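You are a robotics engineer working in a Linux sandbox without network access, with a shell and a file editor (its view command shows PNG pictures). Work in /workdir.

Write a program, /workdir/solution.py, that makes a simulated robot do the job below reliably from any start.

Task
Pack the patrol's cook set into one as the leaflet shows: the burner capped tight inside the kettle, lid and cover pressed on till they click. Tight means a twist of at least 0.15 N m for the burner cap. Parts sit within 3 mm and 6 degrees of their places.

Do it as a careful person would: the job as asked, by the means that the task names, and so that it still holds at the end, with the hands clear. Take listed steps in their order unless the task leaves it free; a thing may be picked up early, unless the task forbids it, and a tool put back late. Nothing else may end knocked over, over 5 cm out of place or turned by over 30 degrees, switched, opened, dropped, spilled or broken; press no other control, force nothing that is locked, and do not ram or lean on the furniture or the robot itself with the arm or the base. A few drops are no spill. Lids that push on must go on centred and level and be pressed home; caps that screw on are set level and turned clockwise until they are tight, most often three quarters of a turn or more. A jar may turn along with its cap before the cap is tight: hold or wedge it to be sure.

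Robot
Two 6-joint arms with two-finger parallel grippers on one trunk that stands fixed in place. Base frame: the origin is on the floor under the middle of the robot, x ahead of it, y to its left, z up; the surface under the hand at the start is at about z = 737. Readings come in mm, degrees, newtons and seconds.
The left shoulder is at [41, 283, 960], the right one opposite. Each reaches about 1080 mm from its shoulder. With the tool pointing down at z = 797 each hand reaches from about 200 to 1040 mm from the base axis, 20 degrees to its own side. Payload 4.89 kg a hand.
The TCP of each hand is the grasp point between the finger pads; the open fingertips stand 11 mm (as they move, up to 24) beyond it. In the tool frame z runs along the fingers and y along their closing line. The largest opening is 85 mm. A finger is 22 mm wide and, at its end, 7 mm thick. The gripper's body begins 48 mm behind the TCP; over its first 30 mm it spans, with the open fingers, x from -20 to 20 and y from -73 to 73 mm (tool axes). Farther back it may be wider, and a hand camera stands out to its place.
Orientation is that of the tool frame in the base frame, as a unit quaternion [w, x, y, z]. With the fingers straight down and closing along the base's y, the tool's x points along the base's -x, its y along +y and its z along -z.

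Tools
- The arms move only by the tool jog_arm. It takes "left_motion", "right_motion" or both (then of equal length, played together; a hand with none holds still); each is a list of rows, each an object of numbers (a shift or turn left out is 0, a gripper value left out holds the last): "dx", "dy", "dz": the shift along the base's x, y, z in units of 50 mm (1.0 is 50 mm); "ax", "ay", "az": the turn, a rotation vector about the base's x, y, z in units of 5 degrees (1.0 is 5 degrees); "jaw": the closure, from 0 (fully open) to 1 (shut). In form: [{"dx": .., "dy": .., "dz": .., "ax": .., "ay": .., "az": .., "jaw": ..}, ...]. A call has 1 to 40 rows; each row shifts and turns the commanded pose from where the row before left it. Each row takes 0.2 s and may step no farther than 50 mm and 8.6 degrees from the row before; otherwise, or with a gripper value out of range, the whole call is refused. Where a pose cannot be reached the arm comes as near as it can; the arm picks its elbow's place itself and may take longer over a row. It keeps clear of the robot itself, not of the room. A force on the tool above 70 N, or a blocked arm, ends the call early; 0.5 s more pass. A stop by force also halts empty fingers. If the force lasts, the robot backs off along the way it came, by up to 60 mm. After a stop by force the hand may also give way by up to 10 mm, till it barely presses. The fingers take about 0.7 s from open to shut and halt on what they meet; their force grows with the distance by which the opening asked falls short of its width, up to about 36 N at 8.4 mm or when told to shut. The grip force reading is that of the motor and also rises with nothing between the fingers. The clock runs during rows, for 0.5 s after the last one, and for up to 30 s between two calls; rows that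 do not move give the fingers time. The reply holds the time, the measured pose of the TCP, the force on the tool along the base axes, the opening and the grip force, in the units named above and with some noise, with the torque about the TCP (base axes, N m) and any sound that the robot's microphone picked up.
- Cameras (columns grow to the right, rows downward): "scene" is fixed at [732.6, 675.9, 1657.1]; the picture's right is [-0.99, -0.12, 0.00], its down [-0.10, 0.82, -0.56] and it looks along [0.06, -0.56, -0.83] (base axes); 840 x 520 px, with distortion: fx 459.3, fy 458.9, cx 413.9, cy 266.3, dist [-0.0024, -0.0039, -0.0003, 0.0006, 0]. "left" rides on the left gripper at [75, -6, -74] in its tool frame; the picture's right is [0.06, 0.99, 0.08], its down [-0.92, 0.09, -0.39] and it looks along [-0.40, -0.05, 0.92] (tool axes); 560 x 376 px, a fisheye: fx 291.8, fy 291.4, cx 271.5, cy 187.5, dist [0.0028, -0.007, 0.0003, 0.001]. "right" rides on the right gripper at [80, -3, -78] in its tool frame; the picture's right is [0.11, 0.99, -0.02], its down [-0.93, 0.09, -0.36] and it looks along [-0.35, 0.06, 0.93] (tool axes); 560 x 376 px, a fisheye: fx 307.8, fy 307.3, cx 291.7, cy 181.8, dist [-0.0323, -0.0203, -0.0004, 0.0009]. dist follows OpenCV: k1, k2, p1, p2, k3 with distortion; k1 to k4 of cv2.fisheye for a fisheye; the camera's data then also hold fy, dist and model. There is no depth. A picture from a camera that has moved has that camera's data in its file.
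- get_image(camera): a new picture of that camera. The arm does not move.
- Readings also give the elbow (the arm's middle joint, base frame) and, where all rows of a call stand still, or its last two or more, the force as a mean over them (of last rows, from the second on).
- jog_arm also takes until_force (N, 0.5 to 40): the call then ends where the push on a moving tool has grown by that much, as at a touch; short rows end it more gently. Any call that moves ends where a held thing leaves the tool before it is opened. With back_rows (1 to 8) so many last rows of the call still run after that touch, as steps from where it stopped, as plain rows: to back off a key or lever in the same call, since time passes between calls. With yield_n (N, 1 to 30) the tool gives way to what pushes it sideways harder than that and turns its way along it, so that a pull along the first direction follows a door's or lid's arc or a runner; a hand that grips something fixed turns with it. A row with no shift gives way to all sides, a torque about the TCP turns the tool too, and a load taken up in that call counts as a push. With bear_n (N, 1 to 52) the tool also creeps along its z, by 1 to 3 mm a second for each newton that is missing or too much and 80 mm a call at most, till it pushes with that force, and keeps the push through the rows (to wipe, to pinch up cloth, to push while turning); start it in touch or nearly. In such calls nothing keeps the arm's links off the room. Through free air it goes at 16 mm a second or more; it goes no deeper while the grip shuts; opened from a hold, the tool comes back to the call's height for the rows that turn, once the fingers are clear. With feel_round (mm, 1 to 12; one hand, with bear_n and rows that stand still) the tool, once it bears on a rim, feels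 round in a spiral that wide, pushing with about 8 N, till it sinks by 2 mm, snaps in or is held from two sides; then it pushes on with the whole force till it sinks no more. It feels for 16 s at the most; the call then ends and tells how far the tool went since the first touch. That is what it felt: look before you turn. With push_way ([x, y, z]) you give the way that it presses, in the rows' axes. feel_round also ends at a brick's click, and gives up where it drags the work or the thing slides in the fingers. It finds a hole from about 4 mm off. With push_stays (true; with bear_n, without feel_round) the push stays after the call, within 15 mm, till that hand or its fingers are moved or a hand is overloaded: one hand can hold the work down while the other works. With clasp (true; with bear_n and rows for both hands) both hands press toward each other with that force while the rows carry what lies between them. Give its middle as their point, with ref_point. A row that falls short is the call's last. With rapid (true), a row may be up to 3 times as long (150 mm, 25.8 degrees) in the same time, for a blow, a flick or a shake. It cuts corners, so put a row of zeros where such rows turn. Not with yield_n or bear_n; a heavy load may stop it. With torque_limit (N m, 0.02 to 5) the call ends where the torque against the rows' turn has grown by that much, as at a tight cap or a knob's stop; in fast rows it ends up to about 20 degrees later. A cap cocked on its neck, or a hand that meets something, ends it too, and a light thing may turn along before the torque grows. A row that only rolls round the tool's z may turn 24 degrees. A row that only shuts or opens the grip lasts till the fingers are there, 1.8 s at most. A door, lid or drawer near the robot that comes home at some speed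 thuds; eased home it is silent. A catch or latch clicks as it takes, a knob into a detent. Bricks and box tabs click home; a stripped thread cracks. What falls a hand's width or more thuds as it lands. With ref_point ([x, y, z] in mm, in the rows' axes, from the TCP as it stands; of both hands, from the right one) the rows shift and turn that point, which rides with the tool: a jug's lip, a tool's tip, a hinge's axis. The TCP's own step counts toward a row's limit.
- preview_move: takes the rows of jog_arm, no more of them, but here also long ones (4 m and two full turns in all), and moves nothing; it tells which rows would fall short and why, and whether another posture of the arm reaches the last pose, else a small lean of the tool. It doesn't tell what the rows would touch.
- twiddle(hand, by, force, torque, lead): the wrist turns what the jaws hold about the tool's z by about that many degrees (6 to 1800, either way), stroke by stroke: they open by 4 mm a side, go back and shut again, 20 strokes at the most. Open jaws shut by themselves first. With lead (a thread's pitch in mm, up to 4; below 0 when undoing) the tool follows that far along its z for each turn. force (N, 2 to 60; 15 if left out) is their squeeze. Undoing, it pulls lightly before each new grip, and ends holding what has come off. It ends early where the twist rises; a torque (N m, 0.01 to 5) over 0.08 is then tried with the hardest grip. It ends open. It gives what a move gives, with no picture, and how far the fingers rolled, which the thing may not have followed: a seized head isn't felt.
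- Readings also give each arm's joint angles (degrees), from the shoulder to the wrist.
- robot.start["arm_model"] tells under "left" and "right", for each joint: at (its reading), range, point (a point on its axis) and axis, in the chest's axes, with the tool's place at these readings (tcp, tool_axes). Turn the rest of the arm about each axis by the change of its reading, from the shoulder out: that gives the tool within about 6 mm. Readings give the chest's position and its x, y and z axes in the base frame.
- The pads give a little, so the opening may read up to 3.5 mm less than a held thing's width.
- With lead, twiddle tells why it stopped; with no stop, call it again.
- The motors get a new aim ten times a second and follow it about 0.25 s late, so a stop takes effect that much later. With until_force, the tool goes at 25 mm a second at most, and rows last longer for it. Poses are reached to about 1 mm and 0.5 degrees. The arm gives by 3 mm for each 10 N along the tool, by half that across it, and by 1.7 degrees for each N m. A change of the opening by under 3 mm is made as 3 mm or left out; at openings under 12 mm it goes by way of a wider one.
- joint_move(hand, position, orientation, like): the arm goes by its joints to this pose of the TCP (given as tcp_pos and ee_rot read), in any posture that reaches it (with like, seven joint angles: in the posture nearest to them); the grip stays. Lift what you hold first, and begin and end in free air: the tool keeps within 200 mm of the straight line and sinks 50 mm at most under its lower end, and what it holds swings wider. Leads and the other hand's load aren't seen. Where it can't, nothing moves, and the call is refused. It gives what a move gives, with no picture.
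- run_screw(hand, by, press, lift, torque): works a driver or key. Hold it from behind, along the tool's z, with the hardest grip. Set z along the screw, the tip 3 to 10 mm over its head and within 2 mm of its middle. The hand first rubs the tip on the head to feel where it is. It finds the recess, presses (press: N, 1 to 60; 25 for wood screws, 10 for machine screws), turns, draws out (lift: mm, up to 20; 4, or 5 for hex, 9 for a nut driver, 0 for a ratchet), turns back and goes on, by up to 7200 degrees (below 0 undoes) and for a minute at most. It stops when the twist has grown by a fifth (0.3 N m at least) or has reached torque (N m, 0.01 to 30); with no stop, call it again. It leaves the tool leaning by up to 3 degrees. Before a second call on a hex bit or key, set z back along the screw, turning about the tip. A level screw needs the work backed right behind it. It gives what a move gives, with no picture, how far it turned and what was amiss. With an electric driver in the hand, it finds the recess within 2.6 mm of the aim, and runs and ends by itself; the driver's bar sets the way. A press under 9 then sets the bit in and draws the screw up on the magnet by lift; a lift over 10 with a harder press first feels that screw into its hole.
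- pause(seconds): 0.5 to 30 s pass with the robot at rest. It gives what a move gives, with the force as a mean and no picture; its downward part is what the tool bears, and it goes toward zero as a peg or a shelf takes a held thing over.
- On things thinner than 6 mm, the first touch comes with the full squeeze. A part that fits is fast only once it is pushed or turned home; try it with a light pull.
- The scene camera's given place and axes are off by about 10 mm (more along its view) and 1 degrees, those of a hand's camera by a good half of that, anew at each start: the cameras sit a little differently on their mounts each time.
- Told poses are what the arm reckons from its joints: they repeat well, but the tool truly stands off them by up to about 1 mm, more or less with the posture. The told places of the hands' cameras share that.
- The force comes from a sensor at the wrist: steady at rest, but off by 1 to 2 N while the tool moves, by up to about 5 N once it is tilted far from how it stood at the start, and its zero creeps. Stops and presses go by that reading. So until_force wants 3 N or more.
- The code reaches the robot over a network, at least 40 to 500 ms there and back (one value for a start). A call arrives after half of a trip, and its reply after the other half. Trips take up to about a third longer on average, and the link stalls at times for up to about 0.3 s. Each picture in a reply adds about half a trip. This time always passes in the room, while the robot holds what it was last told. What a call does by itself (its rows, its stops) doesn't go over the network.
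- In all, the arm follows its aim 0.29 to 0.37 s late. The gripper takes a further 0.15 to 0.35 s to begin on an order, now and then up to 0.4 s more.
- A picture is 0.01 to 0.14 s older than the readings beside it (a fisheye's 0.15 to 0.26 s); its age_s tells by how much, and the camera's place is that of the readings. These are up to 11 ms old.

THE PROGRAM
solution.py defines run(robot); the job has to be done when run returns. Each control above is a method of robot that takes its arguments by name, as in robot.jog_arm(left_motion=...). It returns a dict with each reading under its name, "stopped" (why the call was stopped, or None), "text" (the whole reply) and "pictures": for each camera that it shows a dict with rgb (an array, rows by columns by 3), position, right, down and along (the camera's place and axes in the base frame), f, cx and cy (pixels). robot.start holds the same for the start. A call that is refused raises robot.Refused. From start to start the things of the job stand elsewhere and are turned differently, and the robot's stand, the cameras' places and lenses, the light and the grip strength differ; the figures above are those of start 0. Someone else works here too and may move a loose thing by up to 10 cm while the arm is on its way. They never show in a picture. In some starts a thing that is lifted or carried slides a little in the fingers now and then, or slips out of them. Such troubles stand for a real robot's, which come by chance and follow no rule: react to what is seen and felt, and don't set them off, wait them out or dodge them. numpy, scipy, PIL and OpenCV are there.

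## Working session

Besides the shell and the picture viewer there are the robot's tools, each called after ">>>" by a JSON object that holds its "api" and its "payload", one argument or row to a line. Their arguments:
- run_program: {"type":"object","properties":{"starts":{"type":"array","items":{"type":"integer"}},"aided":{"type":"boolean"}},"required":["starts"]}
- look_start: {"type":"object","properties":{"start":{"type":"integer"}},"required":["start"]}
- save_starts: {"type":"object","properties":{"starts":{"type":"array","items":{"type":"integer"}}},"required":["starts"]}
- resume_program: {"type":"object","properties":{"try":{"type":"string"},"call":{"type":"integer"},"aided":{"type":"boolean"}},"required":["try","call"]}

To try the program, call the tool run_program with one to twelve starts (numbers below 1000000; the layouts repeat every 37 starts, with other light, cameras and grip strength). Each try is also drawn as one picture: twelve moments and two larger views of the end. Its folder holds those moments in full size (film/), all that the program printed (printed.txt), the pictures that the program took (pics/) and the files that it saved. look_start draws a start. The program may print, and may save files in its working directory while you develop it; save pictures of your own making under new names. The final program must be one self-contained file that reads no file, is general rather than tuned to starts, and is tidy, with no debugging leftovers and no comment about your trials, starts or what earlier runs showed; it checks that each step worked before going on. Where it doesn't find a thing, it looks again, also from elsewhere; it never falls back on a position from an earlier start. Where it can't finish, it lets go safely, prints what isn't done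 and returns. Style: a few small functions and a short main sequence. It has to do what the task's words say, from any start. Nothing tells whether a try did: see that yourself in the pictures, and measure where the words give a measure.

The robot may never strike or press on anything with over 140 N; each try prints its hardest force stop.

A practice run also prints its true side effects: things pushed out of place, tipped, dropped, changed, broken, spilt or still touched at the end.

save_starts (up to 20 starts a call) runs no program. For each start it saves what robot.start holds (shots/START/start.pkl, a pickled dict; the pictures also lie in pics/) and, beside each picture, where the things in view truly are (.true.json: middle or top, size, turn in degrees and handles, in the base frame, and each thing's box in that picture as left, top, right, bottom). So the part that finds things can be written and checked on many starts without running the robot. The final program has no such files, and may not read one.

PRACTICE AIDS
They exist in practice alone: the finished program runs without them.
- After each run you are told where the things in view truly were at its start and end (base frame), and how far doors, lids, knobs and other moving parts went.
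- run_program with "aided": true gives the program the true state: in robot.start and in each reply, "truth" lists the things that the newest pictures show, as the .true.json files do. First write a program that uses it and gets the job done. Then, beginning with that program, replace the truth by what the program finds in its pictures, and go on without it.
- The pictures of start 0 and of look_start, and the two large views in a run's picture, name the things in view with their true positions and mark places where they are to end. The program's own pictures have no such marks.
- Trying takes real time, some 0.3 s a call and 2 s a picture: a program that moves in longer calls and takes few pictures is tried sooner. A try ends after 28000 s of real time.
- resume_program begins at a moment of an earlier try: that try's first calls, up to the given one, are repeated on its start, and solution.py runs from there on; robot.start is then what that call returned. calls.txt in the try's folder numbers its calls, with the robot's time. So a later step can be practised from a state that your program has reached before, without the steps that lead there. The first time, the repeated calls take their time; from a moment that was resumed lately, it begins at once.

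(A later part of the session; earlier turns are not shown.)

```bash
cd /workdir && sed -n 800,1160p cand.py
```

```text
    """Repeats step(twist), with the hand turned otherwise each time, till it reports success."""
    for twist in (0, 40, -40, 80, -80, 20, -20, 60, -60, 0):
        try:
            if step(twist):
                return
        except Trouble as trouble:
            print(f'{part.name}: {trouble}; trying again')
            let_go(bench.working, 22)
    raise Hopeless(f'the {part.name} would not go to its place')


def free_spot(bench, part, arm, keep_clear):
    """A roomy place near the part that this arm reaches, off the place meant for the stand; else None."""
    spots = bench.spots(max(part.radius, 45))
    gap = np.minimum(bench.room(spots, but=[part]).min(1), apart(spots, keep_clear) - 85) - part.radius
    usable = (gap > 10) & (abs(apart(spots, arm.base) - 650) < 205 + part.wall / 2)
    cost = apart(spots, part.foot) + 8 * np.maximum(45 - gap, 0)
    return np.r_[spots[usable][cost[usable].argmin()], bench.z] if usable.any() else None


def relocate(bench, part, twist, spot_for):
    """Moves a part across the table, to spot_for(arm), with an arm for which there is such a place."""
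    arms = [arm for arm in bench.arms if spot_for(arm) is not None]
    if not arms:
        raise Hopeless(f'there is no room to set the {part.name} down')
    grasp = choose_grasp(bench, arms, part, part.deep, twist)
    spot = spot_for(grasp.arm)
    bench.check_way(grasp.arm, part.foot, spot)
    bench.confirm(grasp.arm, part)
    transfer(bench, grasp, spot)


def set_aside(bench, part, twist=0):
    """Sets the part down on a free, handy place of the table, where it can be gripped upright."""
    relocate(bench, part, twist, lambda arm: free_spot(bench, part, arm, bench.parts[part.host].foot))


def draw_nearer(bench, part):
    """Slides a part that is too far off to be gripped, with the fingertips on the near edge of its top."""
    arm, (radius, height, _) = bench.nearest_arm(part), max(part.rims)
    nearer = np.r_[-unit(arm.heading(part.foot)), 0, 0, 0, 0]
    fingers = Grasp(arm, replace(part, height=height, width=0), depth=0, twist=160 * arm.sign, side=0, lean=42)
    edge = fingers.pose(part.foot) + (radius - 12) * nearer
    if arm.stretch(edge) > REACH + 3:
        raise Hopeless(f'the {part.name} is out of reach')
    bench.go(arm, edge + 25 * UP, gap=0)
    arm.feel(edge - 10 * UP, slowly=25)
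    arm.push(arm.read('ft_force')[2] + 3)
    arm.play([arm.aim + 45 * nearer], step=3)
    arm.move(arm.aim + 25 * UP, step=4)
    bench.look_round()


def work_place(bench):
    """A place for the stand that both hands reach, and the parts that stand in its way there."""
    stand, *others = bench.parts.values()
    spots = np.vstack([stand.foot[:2], bench.spots(stand.radius)])
    gaps = bench.room(spots, but=[stand]) - stand.radius
    far = np.max([apart(spots, arm.base) for arm in bench.arms], 0)
    cost = ((gaps < 12) @ [100 + part.radius for part in others] + 1.5 * np.clip(35 - gaps, 0, 23).sum(1)
            + np.maximum(far - 820, 0) + 50 * np.maximum(far - 865, 0) + .1 * apart(spots, stand.foot))
    cost[1:] += 60
    return np.r_[spots[cost.argmin()], bench.z], np.array(others)[gaps[cost.argmin()] < 12]


def bring_stand_near(bench):
    """Clears the work place and sets the stand there."""
    def step(twist):
        spot, in_the_way = work_place(bench)
        for part in in_the_way:
            relocate(bench, part, twist, lambda arm: free_spot(bench, part, arm, spot))
        if apart(spot, stand.foot) > 0:
            relocate(bench, stand, twist, lambda arm: spot)
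        return True

    stand = bench.parts['stand']
    persist(bench, stand, step)


# ---------------------------------------------------------------- small parts that have fallen

class Pivot(Grasp):
    """A hold on the part's very middle, about which the hand can swing."""

    def pose(self, foot):
        turn = [self.arm.heading(foot) + self.twist, self.lean, 0]
        pad = attitude(turn).apply([0, 0, fingertip(self.part.width) - self.depth])
        return np.r_[foot + [0, 0, self.part.height / 2] - pad, turn]

    def swing(self, foot, start, end):
        self.arm.move(*[self._replace(lean=lean).pose(foot) for lean in np.linspace(start, end, 7)])


def find_fallen(bench, views, part, grid):
    """Notes where the part is; returns the direction of its axis if it lies on its side, else None."""
    rim = replace(part, rings=[(.98 * part.radius, part.height, 0)])
    toppled = [*match_lying(views, part, grid), .75 * match(views, rim, grid)] * (bench.inside(grid) > -5)
    scores = [*toppled, match(views, part, grid)] * (bench.room(grid, but=[part]).min(-1) > 5)
    if scores.max() < SEEN:
        raise Trouble('it was not seen after its fall')
    kind, row, column = np.unravel_index(scores.argmax(), scores.shape)
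    bench.note(part, grid[row, column])
    return AXES[kind] if kind < len(AXES) else None


def top_is_up(view, part):
    """Tells the part's faces apart by how smooth a band inside its rim looks."""
    band = outline([(share * part.radius, part.height + 1, 0) for share in (.76, .81, .86)])
    shades = view.sample(view.project(band + part.foot)).sum(2)
    return SMOOTH_TOP[part.name] == (np.abs(np.gradient(shades)).mean() < .035 * (shades.mean() + 30))


def turning_place(bench, grasp, part):
    """The roomiest place to turn the part, and the hold there: leaning sideways keeps the wrist high."""
    def leeway(place):
        spot, turning = place
        if not (turning.reaches(spot) and 480 < apart(spot, grasp.arm.base) < 850):
            return 0
        wrist = spot[:2] + 220 * unit(turning.pose(spot)[3])
        return min(bench.room(spot, but=[part]).min() - 60, bench.inside(spot[:2]) - 60, bench.inside(wrist) + 20,
                   *(clearance(bench, turning._replace(lean=lean), spot) for lean in (-30, 60)))

    best = max(((np.r_[spot, bench.z], grasp._replace(twist=twist, lean=60))
                for spot in bench.spots(70)[::3] for twist in (-95, 95)), key=leeway)
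    if leeway(best) < 6:
        raise Hopeless(f'there is no room to turn the {part.name} over')
    return best


def choose_pivot(bench, part, axis):
    """A hold across the part; else one by its faces, which serves to get it away from a neighbour."""
    diameter = 2 * part.radius
    if axis is None:
        holds = [(replace(part, width=diameter), yaw, -30) for yaw in range(0, 360, 10)]
    else:
        across, faces = (replace(part, width=width, height=diameter) for width in (diameter, part.height))
        holds = [(across, axis + yaw, -30) for yaw in (0, 180)]
        holds += [(faces, axis + yaw, lean) for yaw in (-90, 90) for lean in (0, 25, -25)]
    grasps = [Pivot(arm, shape, 5, (yaw - arm.heading(part.foot) + 180) % 360 - 180, 0, lean)
              for shape, yaw, lean in holds for arm in bench.arms]
    gaps = {grasp: gap for grasp in grasps if abs(grasp.twist) < 165 and grasp.reaches(part.foot)
            and (gap := clearance(bench, grasp, part.foot)) > 1}
    if not gaps:
        raise Hopeless(f'no hand can get at the fallen {part.name}')
    return max(gaps, key=lambda grasp: (grasp.part.width, min(gaps[grasp], 12),
                                        -grasp.arm.stretch(grasp.pose(part.foot))))


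def tip_over(bench, part, axis):
    """Gives the part a quarter turn, or two if it stands on its head."""
    grasp = choose_pivot(bench, part, axis)
    arm, (spot, turning) = grasp.arm, turning_place(bench, grasp, part)
    bench.go(arm, grasp.pose(part.foot) + 40 * UP, gap=grasp.part.width + 16)
    arm.feel(grasp.pose(part.foot))
    for _ in range(2 if axis is None else 1):
        arm.open_to(0)
        if not grasp.holds():
            raise Trouble('the fingers did not close on it')
        carry(bench, turning._replace(lean=0), spot, margin=25)
        turning.swing(spot + [0, 0, 29], 0, 60)
        arm.feel(turning.pose(spot - [0, 0, 25]), slowly=1)
        arm.open_to(grasp.part.width + 10)
        turning.swing(turning.foot() + [0, 0, 1], 60, -30)


def set_upright(bench, part):
    """Finds a part that has fallen, and tips it over till it stands as it should."""
    def step(twist):
        find_fallen(bench, bench.look_round(but=part, first_yaw=twist / 2), part, bench.GRID)
        view = bench.close_view(bench.nearest_arm(part), part)
        axis = find_fallen(bench, [view], part, grid_between(part.foot - 50, part.foot + 50, 1.))
        if axis is None and top_is_up(view, part):
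            return True
        tip_over(bench, part, axis)

    part.foot[2] = bench.z
    persist(bench, part, step)


# ---------------------------------------------------------------- packing

def lay_fingers_on(bench, part, twist=0):
    """Sets the fingertips on the part's top; returns how far the part stands above its seat."""
    arm, gap = bench.working, part.width - 24 if part.width > 35 else 0
    bench.confirm(arm, part)
    top = bench.z + part.seat + part.height
    pose = np.r_[part.foot[:2], top + fingertip(gap), arm.heading(part.foot) + twist, 0, 0]
    bench.go(arm, pose + 14 * UP, gap)
    arm.settle(pose + 14 * UP)
    height = arm.feel(pose - 9 * UP, slowly=16) - 9
    part.foot[2] = bench.z + part.seat + height
    return height


def lift_off(arm):
    arm.push(0)
    arm.play([arm.aim + 8 * UP], step=4)


def drag(bench, part, shift, twist=0):
    """Slides a part in the kettle under a light push of the fingertips."""
    arm = bench.working
    lay_fingers_on(bench, part, twist)
    arm.push(arm.read('ft_force')[2] + 2)
    arm.play([arm.aim + np.r_[shift, 0, 0, 0, 0]], step=1)
    lift_off(arm)
    bench.note(part, part.foot[:2] + shift)


def found_in_kettle(bench, part):
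    """Whether the lost part is the burner and stands in the kettle; if so, it is slid into its recess."""
    arm, kettle = bench.working, bench.parts['kettle']
    if part.name != 'burner' or kettle not in bench.stack:
        return False
    view = bench.close_view(arm, kettle)
    stray = replace(part, width=0, foot=np.r_[kettle.foot[:2], bench.z + part.seat + 5])
    stray.foot[:2], score = locate([view], stray, 30)
    if score < SEEN or not top_is_up(view, stray):
        return False
    drag(bench, stray, (kettle.foot - stray.foot)[:2], arm.twist_along(stray.foot, kettle.foot))
    return True


def sits_home(bench, part):
    """Whether a part that came down by its own weight has sunk into its seat."""
    if part.wall or not bench.nested(part):
        return False
    height = lay_fingers_on(bench, part)
    lift_off(bench.working)
    return abs(height) < 2


def screw_tight(bench, cap):
    """Turns the cap clockwise under the fingertips; their push keeps the burner from turning along."""
    def resists(force, torque, angle, step):
        """One stroke; tells whether the twist grew by this torque."""
        heights.append(lay_fingers_on(bench, cap, twist=angle / 2))
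        arm.push(force)
        stopped = arm.play([arm.aim - [0, 0, angle / 180, angle, 0, 0]], step, rest=0, torque_limit=torque)
        lift_off(arm)
        return 'torque' in str(stopped)

    arm, heights = bench.working, []
    for force, torque in ((52, .26), (52, .21), (58, .21), (63, .19)):
        for _ in range(3):
            if resists(force=22, torque=.07, angle=319, step=8):
                break
        if resists(force, torque, angle=79, step=4) and heights[-1] < heights[0] - 2:
            return
    raise Hopeless('the cap would not screw down tight')


def press_home(bench, lid):
    """Presses on the knob, harder and harder, till it clicks; else takes it off again."""
    def clicked():
        return any(sound in arm.heard for arm in bench.arms for sound in ('snap', 'click'))

    if lay_fingers_on(bench, lid) > 3:
        raise Trouble('it lies cocked')
    for force in range(10, 61, 5):
        bench.working.push(force)
        if clicked():
            break
    lift_off(bench.working)
    if not clicked():
        set_aside(bench, lid)
        raise Trouble('it did not click')


def pack(bench, name, fasten=None):
    """Brings the part to the middle of its host, and fastens it if it is of that kind."""
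    def step(twist):
        if apart(bench.nearest_arm(part).base, part.foot) > GRIP_RANGE:
            return draw_nearer(bench, part)
        if not sits_home(bench, part):
            grasp = choose_grasp(bench, bench.arms, part, part.depth, twist)
            if grasp.lean or (bench.nested(part) and not part.wall):   # too far off, or cocked on its seat
                return set_aside(bench, part, twist)
            if not bench.nested(part):
                bench.check_way(grasp.arm, part.foot, host.foot)
                bench.confirm(grasp.arm, host)
            bench.confirm(grasp.arm, part)
            transfer(bench, grasp, np.r_[host.foot[:2], bench.z + part.seat])
            if part.drop and not part.wall:
                return sits_home(bench, part)
        if fasten:
            fasten(bench, part)
        bench.confirm(bench.working, part)
        return True

    part = bench.parts[name]
    host = bench.parts[part.host]
    for arm in bench.arms:
        arm.heard = ''
    persist(bench, part, step)
    bench.stack.append(part)


def centre_in_kettle(bench):
    """Checks that the part packed last sits in the middle of the kettle, and slides it there if it doesn't."""
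    def step(_):
        bench.confirm(bench.working, kettle, part)
        if apart(kettle.foot, part.foot) < next(allowances):
            return True
        drag(bench, part, (kettle.foot - part.foot)[:2])

    kettle, part, allowances = bench.parts['kettle'], bench.stack[-1], iter(ALLOWANCES)
    persist(bench, part, step)


def push_in(bench, arm, part, leave):
    """Pushes a billy by its rim, or the lid by its knob, with the side of the shut fingers toward the middle."""
    middle, radius = bench.parts['stand'].foot, part.radius if part.wall else part.width / 2
    turn = [arm.heading(middle) + arm.twist_along(part.foot, middle), 15, 0]
    inward, flank = np.r_[unit(turn[0]), 0, 0, 0, 0], attitude(turn).apply([-10.4, 0, fingertip(0) - 4.5])
    end = np.r_[middle - flank, turn] + (part.seat + part.height) * UP - (radius + leave) * inward
    ready = end - (apart(middle, part.foot) + 4) * inward
    bench.go(arm, ready + 10 * UP, gap=0)
    arm.settle(ready + 10 * UP)
    arm.move(ready, end, step=1.5, until_force=12)
    bench.note(part, middle[:2] - leave * inward[:2])


def centre_pots(bench):
    """Checks that the pots packed so far sit in the middle of the stand, and pushes those in that don't."""
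    def step(_):
        arm, allowance = bench.nearest_arm(stand), next(allowances)
        bench.measure(list(bench.rim_views(arm)), [stand, *pots])
        if all(apart(pot.foot, stand.foot) < allowance for pot in pots):
            return True
        for pot in pots:
            if apart(pot.foot, stand.foot) >= allowance:
                push_in(bench, arm, pot, leave=allowance - ALLOWANCES[0])   # pots that slide as one share the error

    stand, *pots = (part for part in bench.stack if part.name in ('stand', *BILLIES, 'lid'))
    allowances = iter(ALLOWANCES)
    persist(bench, pots[-1], step)


def run(robot):
    bench = Bench(robot)
    try:
        bench.survey()
        bring_stand_near(bench)
        for name in BILLIES:
            pack(bench, name)
            centre_pots(bench)
        for name in ('kettle', 'burner', 'flame ring'):
            pack(bench, name)
        pack(bench, 'cap', screw_tight)
        centre_in_kettle(bench)
        pack(bench, 'simmer ring')
        centre_in_kettle(bench)
        pack(bench, 'lid', press_home)
        centre_pots(bench)
        pack(bench, 'cover', press_home)
    except (Trouble, Hopeless, robot.Refused) as reason:
        left = [name for name, part in bench.parts.items() if part not in bench.stack]
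        print(f'Stopped: {reason}. Not packed: {", ".join(left)}.')
        let_go(bench.working, 22)
    bench.park()
```

```bash
cd /workdir && cp cand.py main.py && cp cand.py exp/main_v10.py && cp cand.py solution.py && python -c "import solution" && md5sum cand.py solution.py
```

```text
dddf5098107b03c9a7e6a018dd11326d  cand.py
dddf5098107b03c9a7e6a018dd11326d  solution.py
```

>>> {"api": "run_program", "payload": {
  "starts": [229,230,231,232,233,234,235,236,237,238,239,240]
}}

```text
start 229: the program ran to its end; ended at 1091 s after 500 calls; force stops 0; side effects: none; picture: runs/070_start229/film.png
truly, at the start (base frame, mm): cooker stand middle [858.0, -47.0, 772.0], turned -81.0 degrees; large billy middle [866.0, -249.0, 774.0], turned -87.0 degrees; medium billy middle [969.0, 222.0, 776.0], turned 172.0 degrees; small billy middle [682.0, -260.0, 778.0], turned -143.0 degrees; camp kettle middle [751.0, 183.0, 778.0], turned 29.0 degrees; spirit burner middle [803.0, 306.0, 761.0], turned 61.0 degrees; flame ring middle [702.0, 11.0, 757.0], turned -114.0 degrees; simmer ring middle [698.0, 390.0, 755.0], turned -82.0 degrees; burner cap middle [897.0, 82.0, 758.0], turned 82.0 degrees; camp kettle lid middle [834.0, 514.0, 759.0], turned -61.0 degrees; cooker cover middle [767.0, -486.0, 785.0], turned 65.0 degrees
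truly, at the end (base frame, mm): cooker stand middle [759.0, -87.0, 772.0], turned -82.0 degrees; large billy middle [759.0, -87.0, 778.0], turned -74.0 degrees; medium billy middle [759.0, -87.0, 784.0], turned 150.0 degrees; small billy middle [758.0, -87.0, 790.0], turned -131.0 degrees; camp kettle middle [760.0, -87.0, 793.0], turned 9.0 degrees; camp kettle lid middle [760.0, -87.0, 829.0], turned -105.0 degrees; cooker cover middle [759.0, -87.0, 828.0], turned 97.0 degrees

start 230: the program ran to its end; ended at 1243 s after 581 calls; force stops 0; side effects: none; picture: runs/070_start230/film.png
truly, at the start (base frame, mm): cooker stand middle [799.0, -75.0, 773.0], turned -106.0 degrees; large billy middle [932.0, 189.0, 774.0], turned -83.0 degrees; medium billy middle [677.0, -284.0, 776.0], turned -42.0 degrees; small billy middle [765.0, -562.0, 778.0], turned -86.0 degrees; camp kettle middle [860.0, -293.0, 778.0], turned 52.0 degrees; spirit burner middle [663.0, -55.0, 761.0], turned -135.0 degrees; flame ring middle [944.0, 18.0, 757.0], turned -62.0 degrees; simmer ring middle [822.0, 314.0, 756.0], turned -169.0 degrees; burner cap middle [631.0, 303.0, 759.0], turned -51.0 degrees; camp kettle lid middle [718.0, 296.0, 760.0], turned 12.0 degrees; cooker cover middle [719.0, 110.0, 786.0], turned 61.0 degrees
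truly, at the end (base frame, mm): cooker stand middle [698.0, -96.0, 773.0], turned -106.0 degrees; large billy middle [699.0, -96.0, 778.0], turned -106.0 degrees; cooker cover middle [698.0, -96.0, 827.0], turned 47.0 degrees
kettle: stopped in row 5 (right hand): the held thing left the tool; the commanded pose is now the measured one; trying again
kettle: the kettle was not where it had been; trying again

start 231: the program ran to its end; ended at 1164 s after 542 calls; force stops 0; side effects: none; picture: runs/070_start231/film.png
truly, at the start (base frame, mm): cooker stand middle [914.0, -218.0, 765.0], turned -100.0 degrees; large billy middle [790.0, -15.0, 767.0], turned 174.0 degrees; medium billy middle [979.0, 17.0, 769.0], turned 173.0 degrees; small billy middle [797.0, -649.0, 770.0], turned -176.0 degrees; camp kettle middle [749.0, -435.0, 770.0], turned 171.0 degrees; spirit burner middle [939.0, 209.0, 754.0], turned -166.0 degrees; flame ring middle [757.0, -133.0, 750.0], turned 4.0 degrees; simmer ring middle [1046.0, -280.0, 748.0], turned 162.0 degrees; burner cap middle [843.0, 252.0, 751.0], turned -80.0 degrees; camp kettle lid middle [935.0, 332.0, 752.0], turned 25.0 degrees; cooker cover middle [942.0, -450.0, 778.0], turned 11.0 degrees
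truly, at the end (base frame, mm): cooker stand middle [795.0, 3.0, 765.0], turned -83.0 degrees; large billy middle [795.0, 3.0, 770.0], turned -165.0 degrees; medium billy middle [795.0, 3.0, 776.0], turned 166.0 degrees; small billy middle [794.0, 3.0, 782.0], turned -129.0 degrees; camp kettle middle [796.0, 3.0, 785.0], turned -159.0 degrees; camp kettle lid middle [796.0, 3.0, 819.0], turned 1.0 degrees; cooker cover middle [795.0, 3.0, 818.0], turned 43.0 degrees

start 232: the program ran to its end; ended at 1187 s after 549 calls; force stops 0; side effects: none; picture: runs/070_start232/film.png
truly, at the start (base frame, mm): cooker stand middle [892.0, -113.0, 768.0], turned -128.0 degrees; large billy middle [777.0, 150.0, 770.0], turned 71.0 degrees; medium billy middle [722.0, -445.0, 772.0], turned 113.0 degrees; small billy middle [956.0, 210.0, 774.0], turned -176.0 degrees; camp kettle middle [674.0, -257.0, 774.0], turned 41.0 degrees; spirit burner middle [705.0, -83.0, 757.0], turned 22.0 degrees; flame ring middle [741.0, -5.0, 753.0], turned 172.0 degrees; simmer ring middle [811.0, 286.0, 751.0], turned -152.0 degrees; burner cap middle [747.0, 372.0, 754.0], turned 166.0 degrees; camp kettle lid middle [984.0, 388.0, 755.0], turned 114.0 degrees; cooker cover middle [910.0, -357.0, 781.0], turned -101.0 degrees
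truly, at the end (base frame, mm): cooker stand middle [737.0, -118.0, 768.0], turned -126.0 degrees; large billy middle [737.0, -118.0, 774.0], turned 53.0 degrees; medium billy middle [737.0, -118.0, 779.0], turned 140.0 degrees; small billy middle [736.0, -119.0, 785.0], turned 158.0 degrees; camp kettle middle [737.0, -118.0, 789.0], turned 50.0 degrees; camp kettle lid middle [737.0, -118.0, 823.0], turned 78.0 degrees; cooker cover middle [737.0, -118.0, 822.0], turned -83.0 degrees

start 233: the program ran to its end; ended at 1410 s after 554 calls; force stops 0; side effects: none; picture: runs/070_start233/film.png
truly, at the start (base frame, mm): cooker stand middle [898.0, 37.0, 766.0], turned -82.0 degrees; large billy middle [912.0, -158.0, 768.0], turned -68.0 degrees; medium billy middle [899.0, -399.0, 770.0], turned -116.0 degrees; small billy middle [745.0, -198.0, 772.0], turned 95.0 degrees; camp kettle middle [656.0, 193.0, 772.0], turned 44.0 degrees; spirit burner middle [645.0, 465.0, 755.0], turned 4.0 degrees; flame ring middle [749.0, 23.0, 751.0], turned -133.0 degrees; simmer ring middle [640.0, -77.0, 749.0], turned -63.0 degrees; burner cap middle [673.0, 408.0, 752.0], turned -161.0 degrees; camp kettle lid middle [880.0, 468.0, 754.0], turned 75.0 degrees; cooker cover middle [856.0, 267.0, 779.0], turned -87.0 degrees
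truly, at the end (base frame, mm): cooker stand middle [758.0, 10.0, 766.0], turned -86.0 degrees; large billy middle [758.0, 9.0, 772.0], turned -56.0 degrees; cooker cover middle [758.0, 10.0, 820.0], turned -106.0 degrees
medium billy: it has moved; trying again
medium billy: the medium billy was not where it had been; trying again

start 234: the program ran to its end; ended at 1234 s after 494 calls; force stops 0; side effects: none; picture: runs/070_start234/film.png
truly, at the start (base frame, mm): cooker stand middle [737.0, -40.0, 769.0], turned -11.0 degrees; large billy middle [824.0, -221.0, 771.0], turned -113.0 degrees; medium billy middle [833.0, -447.0, 773.0], turned 81.0 degrees; small billy middle [632.0, -200.0, 775.0], turned 110.0 degrees; camp kettle middle [565.0, 209.0, 775.0], turned 95.0 degrees; spirit burner middle [552.0, 355.0, 757.0], turned 93.0 degrees; flame ring middle [574.0, 16.0, 753.0], turned 66.0 degrees; simmer ring middle [686.0, 142.0, 751.0], turned 23.0 degrees; burner cap middle [594.0, -41.0, 754.0], turned -119.0 degrees; camp kettle lid middle [747.0, 443.0, 755.0], turned -10.0 degrees; cooker cover middle [815.0, 243.0, 783.0], turned -70.0 degrees
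truly, at the end (base frame, mm): cooker stand middle [737.0, -40.0, 769.0], turned -11.0 degrees; large billy middle [737.0, -40.0, 775.0], turned -98.0 degrees; cooker cover middle [737.0, -40.0, 826.0], turned -92.0 degrees
flame ring: it has moved; trying again
flame ring: the flame ring was not where it had been; trying again

start 235: the program ran to its end; ended at 1199 s after 615 calls; force stops 0; side effects: none; picture: runs/070_start235/film.png
truly, at the start (base frame, mm): cooker stand middle [707.0, 146.0, 773.0], turned -65.0 degrees; large billy middle [583.0, 306.0, 775.0], turned -67.0 degrees; medium billy middle [872.0, -54.0, 777.0], turned 167.0 degrees; small billy middle [620.0, -115.0, 779.0], turned -81.0 degrees; camp kettle middle [832.0, -276.0, 779.0], turned 60.0 degrees; spirit burner middle [575.0, 28.0, 762.0], turned -154.0 degrees; flame ring middle [524.0, 487.0, 758.0], turned 76.0 degrees; simmer ring middle [505.0, 611.0, 756.0], turned -81.0 degrees; burner cap middle [552.0, 143.0, 759.0], turned 178.0 degrees; camp kettle lid middle [640.0, 575.0, 760.0], turned -161.0 degrees; cooker cover middle [746.0, 387.0, 786.0], turned -71.0 degrees
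truly, at the end (base frame, mm): cooker stand middle [707.0, 146.0, 773.0], turned -65.0 degrees; large billy middle [708.0, 145.0, 779.0], turned -81.0 degrees; cooker cover middle [707.0, 146.0, 828.0], turned -91.0 degrees
cover: stopped in row 9 (left hand): the held thing left the tool; the commanded pose is now the measured one; trying again
cover: the cover was not where it had been; trying again

start 236: the program ran to its end; ended at 1107 s after 534 calls; force stops 0; side effects: none; picture: runs/070_start236/film.png
truly, at the start (base frame, mm): cooker stand middle [784.0, 106.0, 772.0], turned -88.0 degrees; large billy middle [780.0, -383.0, 774.0], turned 28.0 degrees; medium billy middle [829.0, -139.0, 776.0], turned -120.0 degrees; small billy middle [657.0, -181.0, 778.0], turned -95.0 degrees; camp kettle middle [544.0, 211.0, 778.0], turned 105.0 degrees; spirit burner middle [489.0, 418.0, 760.0], turned 60.0 degrees; flame ring middle [542.0, 26.0, 756.0], turned -60.0 degrees; simmer ring middle [612.0, -45.0, 754.0], turned 28.0 degrees; burner cap middle [518.0, 328.0, 758.0], turned 19.0 degrees; camp kettle lid middle [713.0, 538.0, 759.0], turned 130.0 degrees; cooker cover middle [721.0, 316.0, 786.0], turned -87.0 degrees
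truly, at the end (base frame, mm): cooker stand middle [727.0, 54.0, 772.0], turned -92.0 degrees; large billy middle [727.0, 53.0, 778.0], turned 61.0 degrees; cooker cover middle [727.0, 54.0, 830.0], turned -108.0 degrees

start 237: the program ran to its end; ended at 1127 s after 496 calls; force stops 0; side effects: none; picture: runs/070_start237/film.png
truly, at the start (base frame, mm): cooker stand middle [774.0, 35.0, 765.0], turned -71.0 degrees; large billy middle [829.0, -137.0, 767.0], turned -95.0 degrees; medium billy middle [696.0, -362.0, 769.0], turned -78.0 degrees; small billy middle [615.0, 206.0, 771.0], turned -83.0 degrees; camp kettle middle [674.0, -149.0, 771.0], turned 46.0 degrees; spirit burner middle [531.0, 462.0, 754.0], turned 51.0 degrees; flame ring middle [609.0, -36.0, 750.0], turned 44.0 degrees; simmer ring middle [865.0, 175.0, 748.0], turned -40.0 degrees; burner cap middle [639.0, 335.0, 751.0], turned -114.0 degrees; camp kettle lid middle [718.0, 486.0, 752.0], turned -164.0 degrees; cooker cover middle [777.0, 286.0, 779.0], turned -77.0 degrees
truly, at the end (base frame, mm): cooker stand middle [774.0, 35.0, 765.0], turned -71.0 degrees; large billy middle [774.0, 34.0, 771.0], turned -84.0 degrees; cooker cover middle [774.0, 35.0, 822.0], turned -96.0 degrees

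start 238: the program ran to its end; ended at 999 s after 464 calls; force stops 0; side effects: none; picture: runs/070_start238/film.png
truly, at the start (base frame, mm): cooker stand middle [765.0, 4.0, 762.0], turned -100.0 degrees; large billy middle [776.0, -236.0, 764.0], turned -5.0 degrees; medium billy middle [584.0, -323.0, 766.0], turned -6.0 degrees; small billy middle [557.0, -125.0, 768.0], turned -152.0 degrees; camp kettle middle [820.0, 266.0, 768.0], turned 55.0 degrees; spirit burner middle [611.0, 559.0, 750.0], turned -156.0 degrees; flame ring middle [681.0, 363.0, 746.0], turned 0.0 degrees; simmer ring middle [614.0, 88.0, 744.0], turned -139.0 degrees; burner cap middle [557.0, 10.0, 747.0], turned -167.0 degrees; camp kettle lid middle [871.0, 420.0, 748.0], turned -96.0 degrees; cooker cover middle [620.0, 246.0, 776.0], turned 174.0 degrees
truly, at the end (base frame, mm): cooker stand middle [766.0, 4.0, 762.0], turned -100.0 degrees; large billy middle [765.0, 4.0, 768.0], turned 12.0 degrees; cooker cover middle [766.0, 4.0, 819.0], turned 157.0 degrees

start 239: the program ran to its end; ended at 1892 s after 953 calls; force stops 0; side effects: none; picture: runs/070_start239/film.png
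truly, at the start (base frame, mm): cooker stand middle [861.0, -9.0, 755.0], turned -171.0 degrees; large billy middle [911.0, -183.0, 757.0], turned -77.0 degrees; medium billy middle [687.0, 175.0, 759.0], turned -141.0 degrees; small billy middle [725.0, -206.0, 761.0], turned -70.0 degrees; camp kettle middle [816.0, -450.0, 761.0], turned -65.0 degrees; spirit burner middle [673.0, 18.0, 744.0], turned -98.0 degrees; flame ring middle [645.0, -54.0, 740.0], turned 94.0 degrees; simmer ring middle [711.0, -64.0, 738.0], turned -100.0 degrees; burner cap middle [792.0, 393.0, 741.0], turned 56.0 degrees; camp kettle lid middle [954.0, 432.0, 742.0], turned 109.0 degrees; cooker cover middle [851.0, 273.0, 769.0], turned -71.0 degrees
truly, at the end (base frame, mm): cooker stand middle [809.0, 10.0, 755.0], turned -173.0 degrees; large billy middle [808.0, 10.0, 761.0], turned -62.0 degrees; medium billy middle [809.0, 10.0, 767.0], turned -151.0 degrees; small billy middle [810.0, 10.0, 773.0], turned -56.0 degrees; camp kettle middle [808.0, 10.0, 777.0], turned -31.0 degrees; spirit burner middle [813.0, 13.0, 763.0], turned 68.0 degrees; simmer ring middle [711.0, -64.0, 738.0], turned -100.0 degrees; burner cap middle [792.0, 393.0, 741.0], turned 56.0 degrees; camp kettle lid middle [954.0, 432.0, 742.0], turned 109.0 degrees; cooker cover middle [851.0, 273.0, 769.0], turned -71.0 degrees
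burner: stopped in row 16 (left hand): the held thing left the tool; the commanded pose is now the measured one; trying again
flame ring: it would not go in; trying again
flame ring: it has moved; trying again
flame ring: the flame ring was not where it had been; trying again
flame ring: it would not go in; trying again
flame ring: it would not go in; trying again
flame ring: it would not go in; trying again
flame ring: it would not go in; trying again
flame ring: it would not go in; trying again
flame ring: stopped in row 16 (right hand): the held thing left the tool; the commanded pose is now the measured one; trying again
flame ring: the flame ring was not where it had been; trying again
Stopped: the flame ring would not go to its place. Not packed: flame ring, cap, simmer ring, lid, cover.

start 240: the program ran to its end; ended at 1275 s after 567 calls; force stops 0; side effects: none; picture: runs/070_start240/film.png
truly, at the start (base frame, mm): cooker stand middle [883.0, -63.0, 761.0], turned -180.0 degrees; large billy middle [850.0, -357.0, 763.0], turned -90.0 degrees; medium billy middle [610.0, -476.0, 765.0], turned -89.0 degrees; small billy middle [686.0, -252.0, 767.0], turned -122.0 degrees; camp kettle middle [724.0, 141.0, 767.0], turned 154.0 degrees; spirit burner middle [721.0, 318.0, 750.0], turned -22.0 degrees; flame ring middle [727.0, -57.0, 746.0], turned -17.0 degrees; simmer ring middle [701.0, -123.0, 744.0], turned -27.0 degrees; burner cap middle [844.0, 368.0, 747.0], turned 4.0 degrees; camp kettle lid middle [998.0, 368.0, 748.0], turned 71.0 degrees; cooker cover middle [967.0, 155.0, 774.0], turned -86.0 degrees
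truly, at the end (base frame, mm): cooker stand middle [797.0, -12.0, 761.0], turned -176.0 degrees; large billy middle [797.0, -13.0, 767.0], turned -64.0 degrees; cooker cover middle [797.0, -12.0, 815.0], turned -100.0 degrees
```

View /workdir/runs/070_start239/film.png

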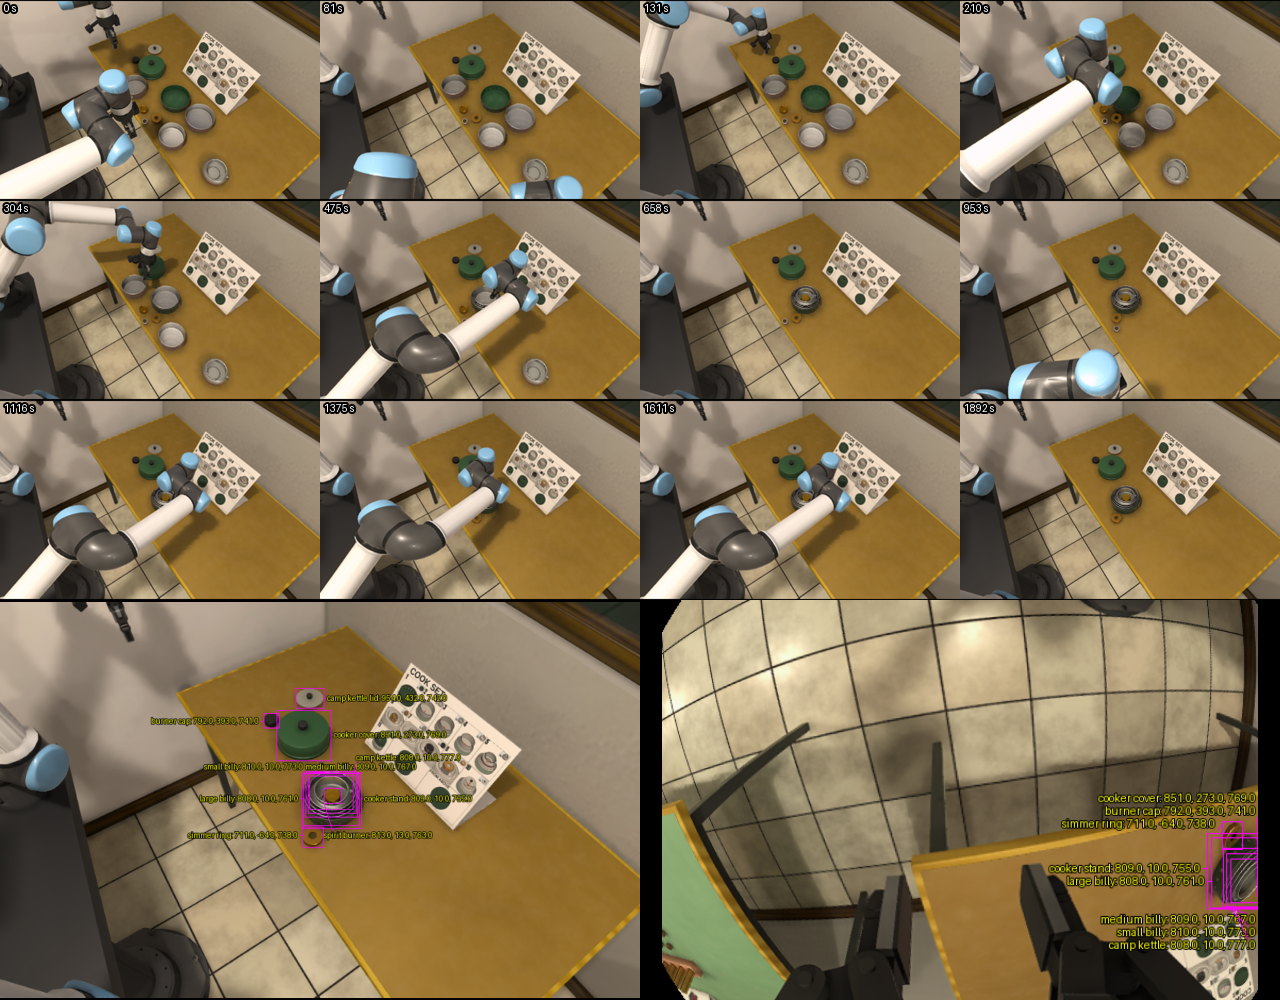

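```bash
cd /workdir && d=runs/070_start239; grep -n "left the tool" $d/calls.txt | cut -c1-300; head -3 $d/calls.txt | cut -c1-300; ls $d; ls $d/pics/*.png | wc -l
```

```text
1 3.9 s jog_arm
2 6.4 s jog_arm
3 6.6 s get_image
calls.txt
film
film.png
pics
printed.txt
solution.py
184
```

```bash
cd /workdir && d=runs/070_start239; awk '$2>560 && $2<800' $d/calls.txt | grep -n get_image | tr '\n' ';'; ls $d/pics | grep png | sort -n | tr '\n' ' ' | cut -c1-2500; cat mont.py
```

```text
5:218 569.5 s get_image;8:221 580.0 s get_image;10:223 584.2 s get_image;12:225 588.8 s get_image;16:229 594.6 s get_image;19:232 599.5 s get_image;23:236 609.9 s get_image;25:238 612.8 s get_image;37:250 636.5 s get_image;44:257 652.2 s get_image;47:260 662.7 s get_image;49:262 666.7 s get_image;51:264 671.0 s get_image;58:271 682.2 s get_image;62:275 688.4 s get_image;64:277 693.6 s get_image;65:278 694.0 s get_image;69:282 699.5 s get_image;105:318 755.6 s get_image;000_left.png 000_right.png 000_scene.png 004_left.png 006_left.png 009_left.png 011_left.png 014_left.png 016_left.png 020_right.png 023_right.png 025_right.png 028_right.png 030_right.png 033_right.png 041_right.png 043_right.png 046_right.png 048_right.png 051_right.png 060_left.png 062_left.png 065_left.png 067_left.png 070_left.png 073_left.png 075_left.png 078_left.png 081_left.png 084_left.png 092_right.png 094_right.png 096_right.png 101_right.png 104_right.png 107_right.png 108_right.png 120_right.png 124_left.png 126_left.png 129_left.png 131_left.png 133_left.png 135_left.png 138_left.png 140_left.png 143_left.png 145_left.png 146_left.png 160_left.png 162_left.png 165_left.png 167_left.png 169_left.png 179_left.png 181_left.png 184_left.png 186_left.png 189_right.png 191_right.png 194_right.png 201_right.png 210_right.png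 212_right.png 213_right.png 220_right.png 223_left.png 225_left.png 227_left.png 229_left.png 233_right.png 236_left.png 239_right.png 242_right.png 244_right.png 248_right.png 250_right.png 251_right.png 257_right.png 260_left.png 262_left.png 264_left.png 269_left.png 272_left.png 276_left.png 278_left.png 291_left.png 298_left.png 302_right.png 304_right.png 306_right.png 313_right.png 317_right.png 320_right.png 321_right.png 325_right.png 362_right.png 410_right.png 416_left.png 419_left.png 421_left.png 428_left.png 434_right.png 436_right.png 440_left.png 442_left.png 444_left.png 446_left.png 448_left.png 450_left.png 453_right.png 455_right.png 457_right.png 459_right.png 461_right.png 463_right.png 469_right.png 471_right.png 473_right.png 475_right.png 478_right.png 480_right.png 481_right.png 489_right.png 517_right.png 553_right.png 558_right.png 561_right.png 563_right.png 566_right.png 569_right.png 571_right.png 572_right.png 577_right.png 609_right.png 652_right.png 657_right.png 659_right.png 661_right.png 668_right.png 671_right.png 674_right.png 675_right.png 679_right.png 712_right.png 755_right.png 760_right.png 763_right.png 765_right.png 767_right.png 770_right.png 772_right.png 773_right.png 779_right.png 815_right.png 853_right.png 858_right.png 861_right.png 863_right.png 865_right.png 871_right.png 873_right.png 874_right.png 882_right.png 919_right.png 958_right.png 963_right.png 965_right.png 968_right.png 972_right.png 976_right.png 982_right.png 985_left.png 987_left.png 989_left.png 991_left.png 993_left.png 995_left.png 998_right.png 1000_right.png 1002_right.png 1004_right.png 1006_right.png 1
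import cv2,sys,numpy as np
def mont(files,out,cols,scale=1):
    ims=[cv2.imread(f) if isinstance(f,str) else f for f in files]
    ims=[cv2.resize(i,None,fx=scale,fy=scale,interpolation=cv2.INTER_AREA if scale<1 else cv2.INTER_CUBIC) for i in ims]
    h=max(i.shape[0] for i in ims);w=max(i.shape[1] for i in ims)
    rows=(len(ims)+cols-1)//cols
    M=np.zeros((rows*h,cols*w,3),np.uint8)
    for k,i in enumerate(ims): M[k//cols*h:k//cols*h+i.shape[0],k%cols*w:k%cols*w+i.shape[1]]=i
    cv2.imwrite(out,M)
if __name__=='__main__':
    mont(sys.argv[4:],sys.argv[1],int(sys.argv[2]),float(sys.argv[3]))
```

```bash
cd /workdir && d=runs/070_start239/pics; python mont.py v/a.png 3 1 $d/272_left.png $d/278_left.png $d/291_left.png $d/298_left.png $d/304_right.png $d/325_right.png; sed -n 236,262p runs/070_start239/calls.txt
```

```text
236 609.9 s get_image
237 612.5 s jog_arm
238 612.8 s get_image
239 615.1 s jog_arm
240 618.4 s jog_arm
241 619.9 s jog_arm
242 621.5 s jog_arm
243 624.4 s jog_arm
244 626.0 s jog_arm
245 627.5 s jog_arm
246 629.5 s jog_arm
247 631.6 s jog_arm
248 634.1 s jog_arm
249 636.3 s jog_arm
250 636.5 s get_image
251 640.2 s jog_arm
252 643.4 s jog_arm
253 644.9 s jog_arm
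254 646.4 s jog_arm
255 648.4 s jog_arm
256 651.9 s jog_arm
257 652.2 s get_image
258 657.5 s jog_arm
259 662.5 s jog_arm
260 662.7 s get_image
261 666.4 s jog_arm
262 666.7 s get_image
```

View /workdir/v/a.png

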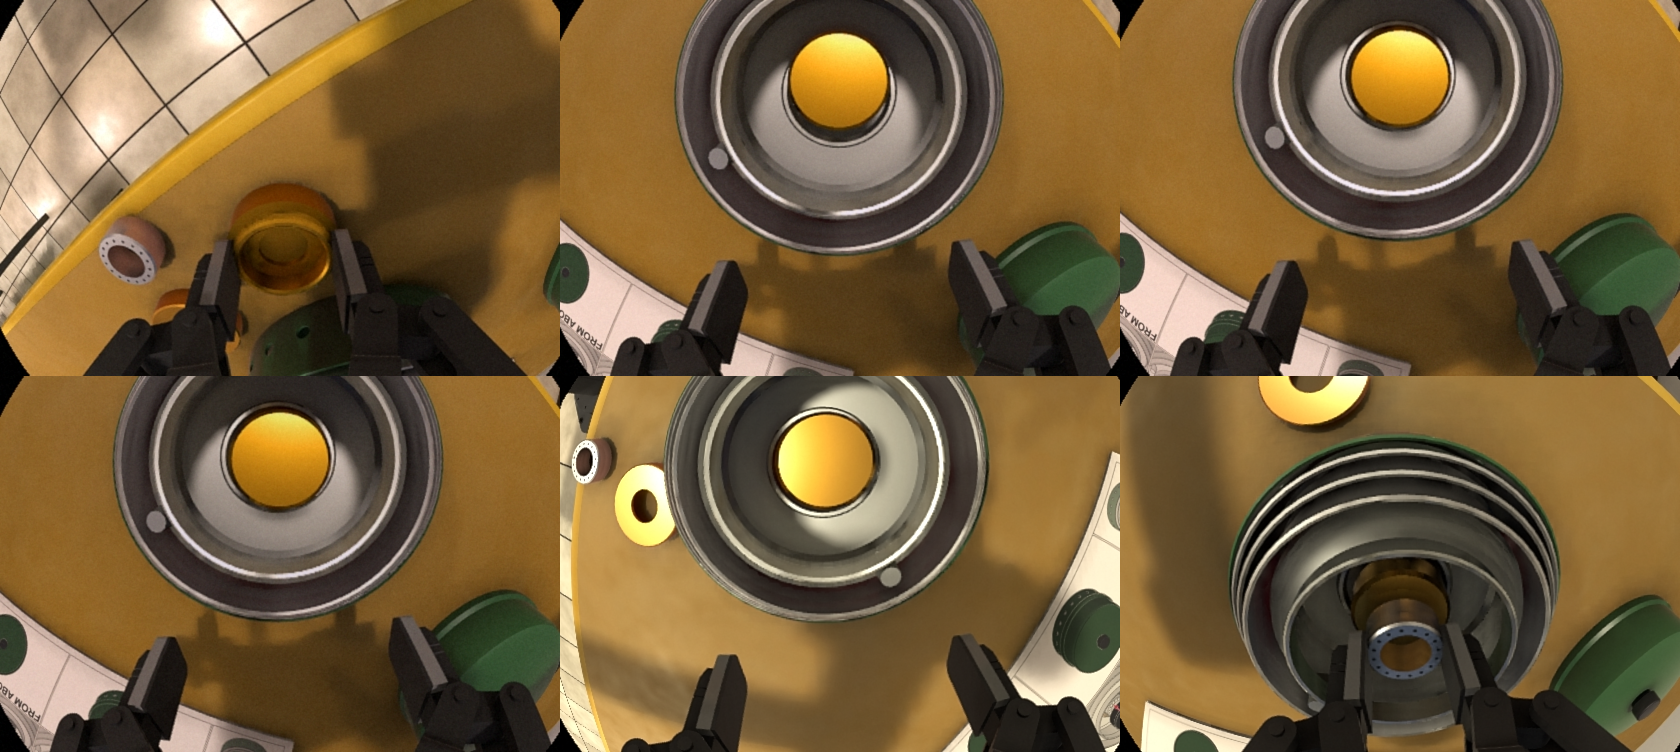

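```bash
cd /workdir && grep -H "left the tool\|slipped out" runs/*/printed.txt | sed 's/; the commanded.*//; s/printed.txt://; s/the held thing left the tool//' | cut -c1-140 | awk '{print}' | tail -70; ls -d runs/* | wc -l
```

```text
runs/013_start11/    397.4 left [727.4, 134.8, 869.6] [-0.1, -0.1, -0.4] stopped in row 15 (left hand): 
runs/014_start0/    477.4 right [752.2, -19.1, 821.8] [0.1, -0.3, -0.1] stopped in row 5 (right hand): 
runs/014_start0/    580.5 right [754.6, -19.4, 819.5] [0.3, 0.2, 0.1] stopped in row 5 (right hand): 
runs/018_start113/395s #197 burner: stopped in row 4 (right hand): 
runs/018_start115/545s #260 flame ring: stopped in row 13 (left hand): 
runs/018_start115/935s #449 cover: stopped in row 19 (right hand): 
runs/019_start119/667s #284 flame ring: stopped in row 18 (left hand): 
runs/020_start116/793.7 [681.6, 31.2, 824.7] [-0.1, 0.8, 1.6] [-0.08, 0.01, 0.0] 21.6 stopped in row 9 (left hand): 
runs/021_start119/298s #112 large billy: stopped in row 5 (left hand): 
runs/021_start123/456s #215 burner: stopped in row 6 (left hand): 
runs/024_start129/226s #84 stand: stopped in row 8 (right hand): 
runs/024_start129/469s #195 small billy: stopped in row 5 (right hand): 
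runs/025_start127/289s #126 medium billy: stopped in row 8 (right hand): 
runs/025_start130/723s #330 simmer ring: stopped in row 11 (left hand): 
runs/025_start133/803s #387 simmer ring: stopped in row 13 (left hand): 
runs/026_start135/448s #203 kettle: stopped in row 5 (right hand): 
runs/026_start139/939s #359 simmer ring: stopped in row 15 (left hand): 
runs/027_start141/482s #194 kettle: stopped in row 5 (right hand): 
runs/027_start144/201s #68 stand: stopped in row 12 (right hand): 
runs/027_start144/519s #204 small billy: stopped in row 7 (right hand): 
runs/028_start151/simmer ring: stopped in row 27 (left hand): 
runs/030_start126/302s #136 small billy: stopped in row 6 (left hand): 
runs/030_start144/808s #339 simmer ring: stopped in row 16 (left hand): 
runs/031_start159/kettle: stopped in row 14 (left hand): 
runs/031_start163/cover: stopped in row 8 (left hand): 
runs/031_start165/cover: stopped in row 7 (left hand): 
runs/035_start167/burner: stopped in row 7 (left hand): 
runs/035_start173/kettle: stopped in row 15 (right hand): 
runs/035_start175/burner: stopped in row 13 (left hand): 
runs/035_start177/medium billy: stopped in row 12 (right hand): 
runs/040_start126/burner stopped in row 8 (left hand): 
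runs/048_start133/simmer ring SETUP stopped in row 11 (left hand): 
runs/051_start167/large billy: stopped in row 10 (right hand): 
runs/052_start191/medium billy: stopped in row 6 (right hand): 
runs/052_start192/large billy: stopped in row 4 (right hand): 
runs/052_start199/cover: stopped in row 12 (left hand): 
runs/053_start189/stopped in row 14 (left hand): 
runs/056_start189/292s #122 medium billy: stopped in row 6 (right hand): 
runs/056_start201/481s #228 burner: stopped in row 27 (left hand): 
runs/059_start201/741s #348 burner: stopped in row 7 (left hand): 
runs/059_start201/836s #399 burner: stopped in row 11 (left hand): 
runs/059_start204/619s #282 burner: stopped in row 7 (left hand): 
runs/059_start204/1337s #613 lid: stopped in row 22 (left hand): 
runs/059_start207/365s #144 small billy: stopped in row 5 (right hand): 
runs/059_start207/548s #227 burner: stopped in row 27 (left hand): 
runs/061_start218/large billy: stopped in row 10 (right hand): 
runs/061_start219/simmer ring: stopped in row 18 (left hand): 
runs/062_start113/340s #165 small billy: stopped in row 7 (left hand): 
runs/062_start113/585s #292 burner: stopped in row 5 (right hand): 
runs/062_start217/411s #191 kettle: stopped in row 5 (left hand): 
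runs/062_start217/834s #421 lid: stopped in row 9 (left hand): 
runs/068_start223/236s #84 stand: stopped in row 5 (right hand): 
runs/068_start223/408s #161 medium billy: stopped in row 5 (right hand): 
runs/068_start226/739s #299 burner: stopped in row 17 (left hand): 
runs/068_start227/246s #92 stand: stopped in row 6 (left hand): 
runs/070_start230/kettle: stopped in row 5 (right hand): 
runs/070_start235/cover: stopped in row 9 (left hand): 
runs/070_start239/burner: stopped in row 16 (left hand): 
runs/070_start239/flame ring: stopped in row 16 (right hand): 
208
```

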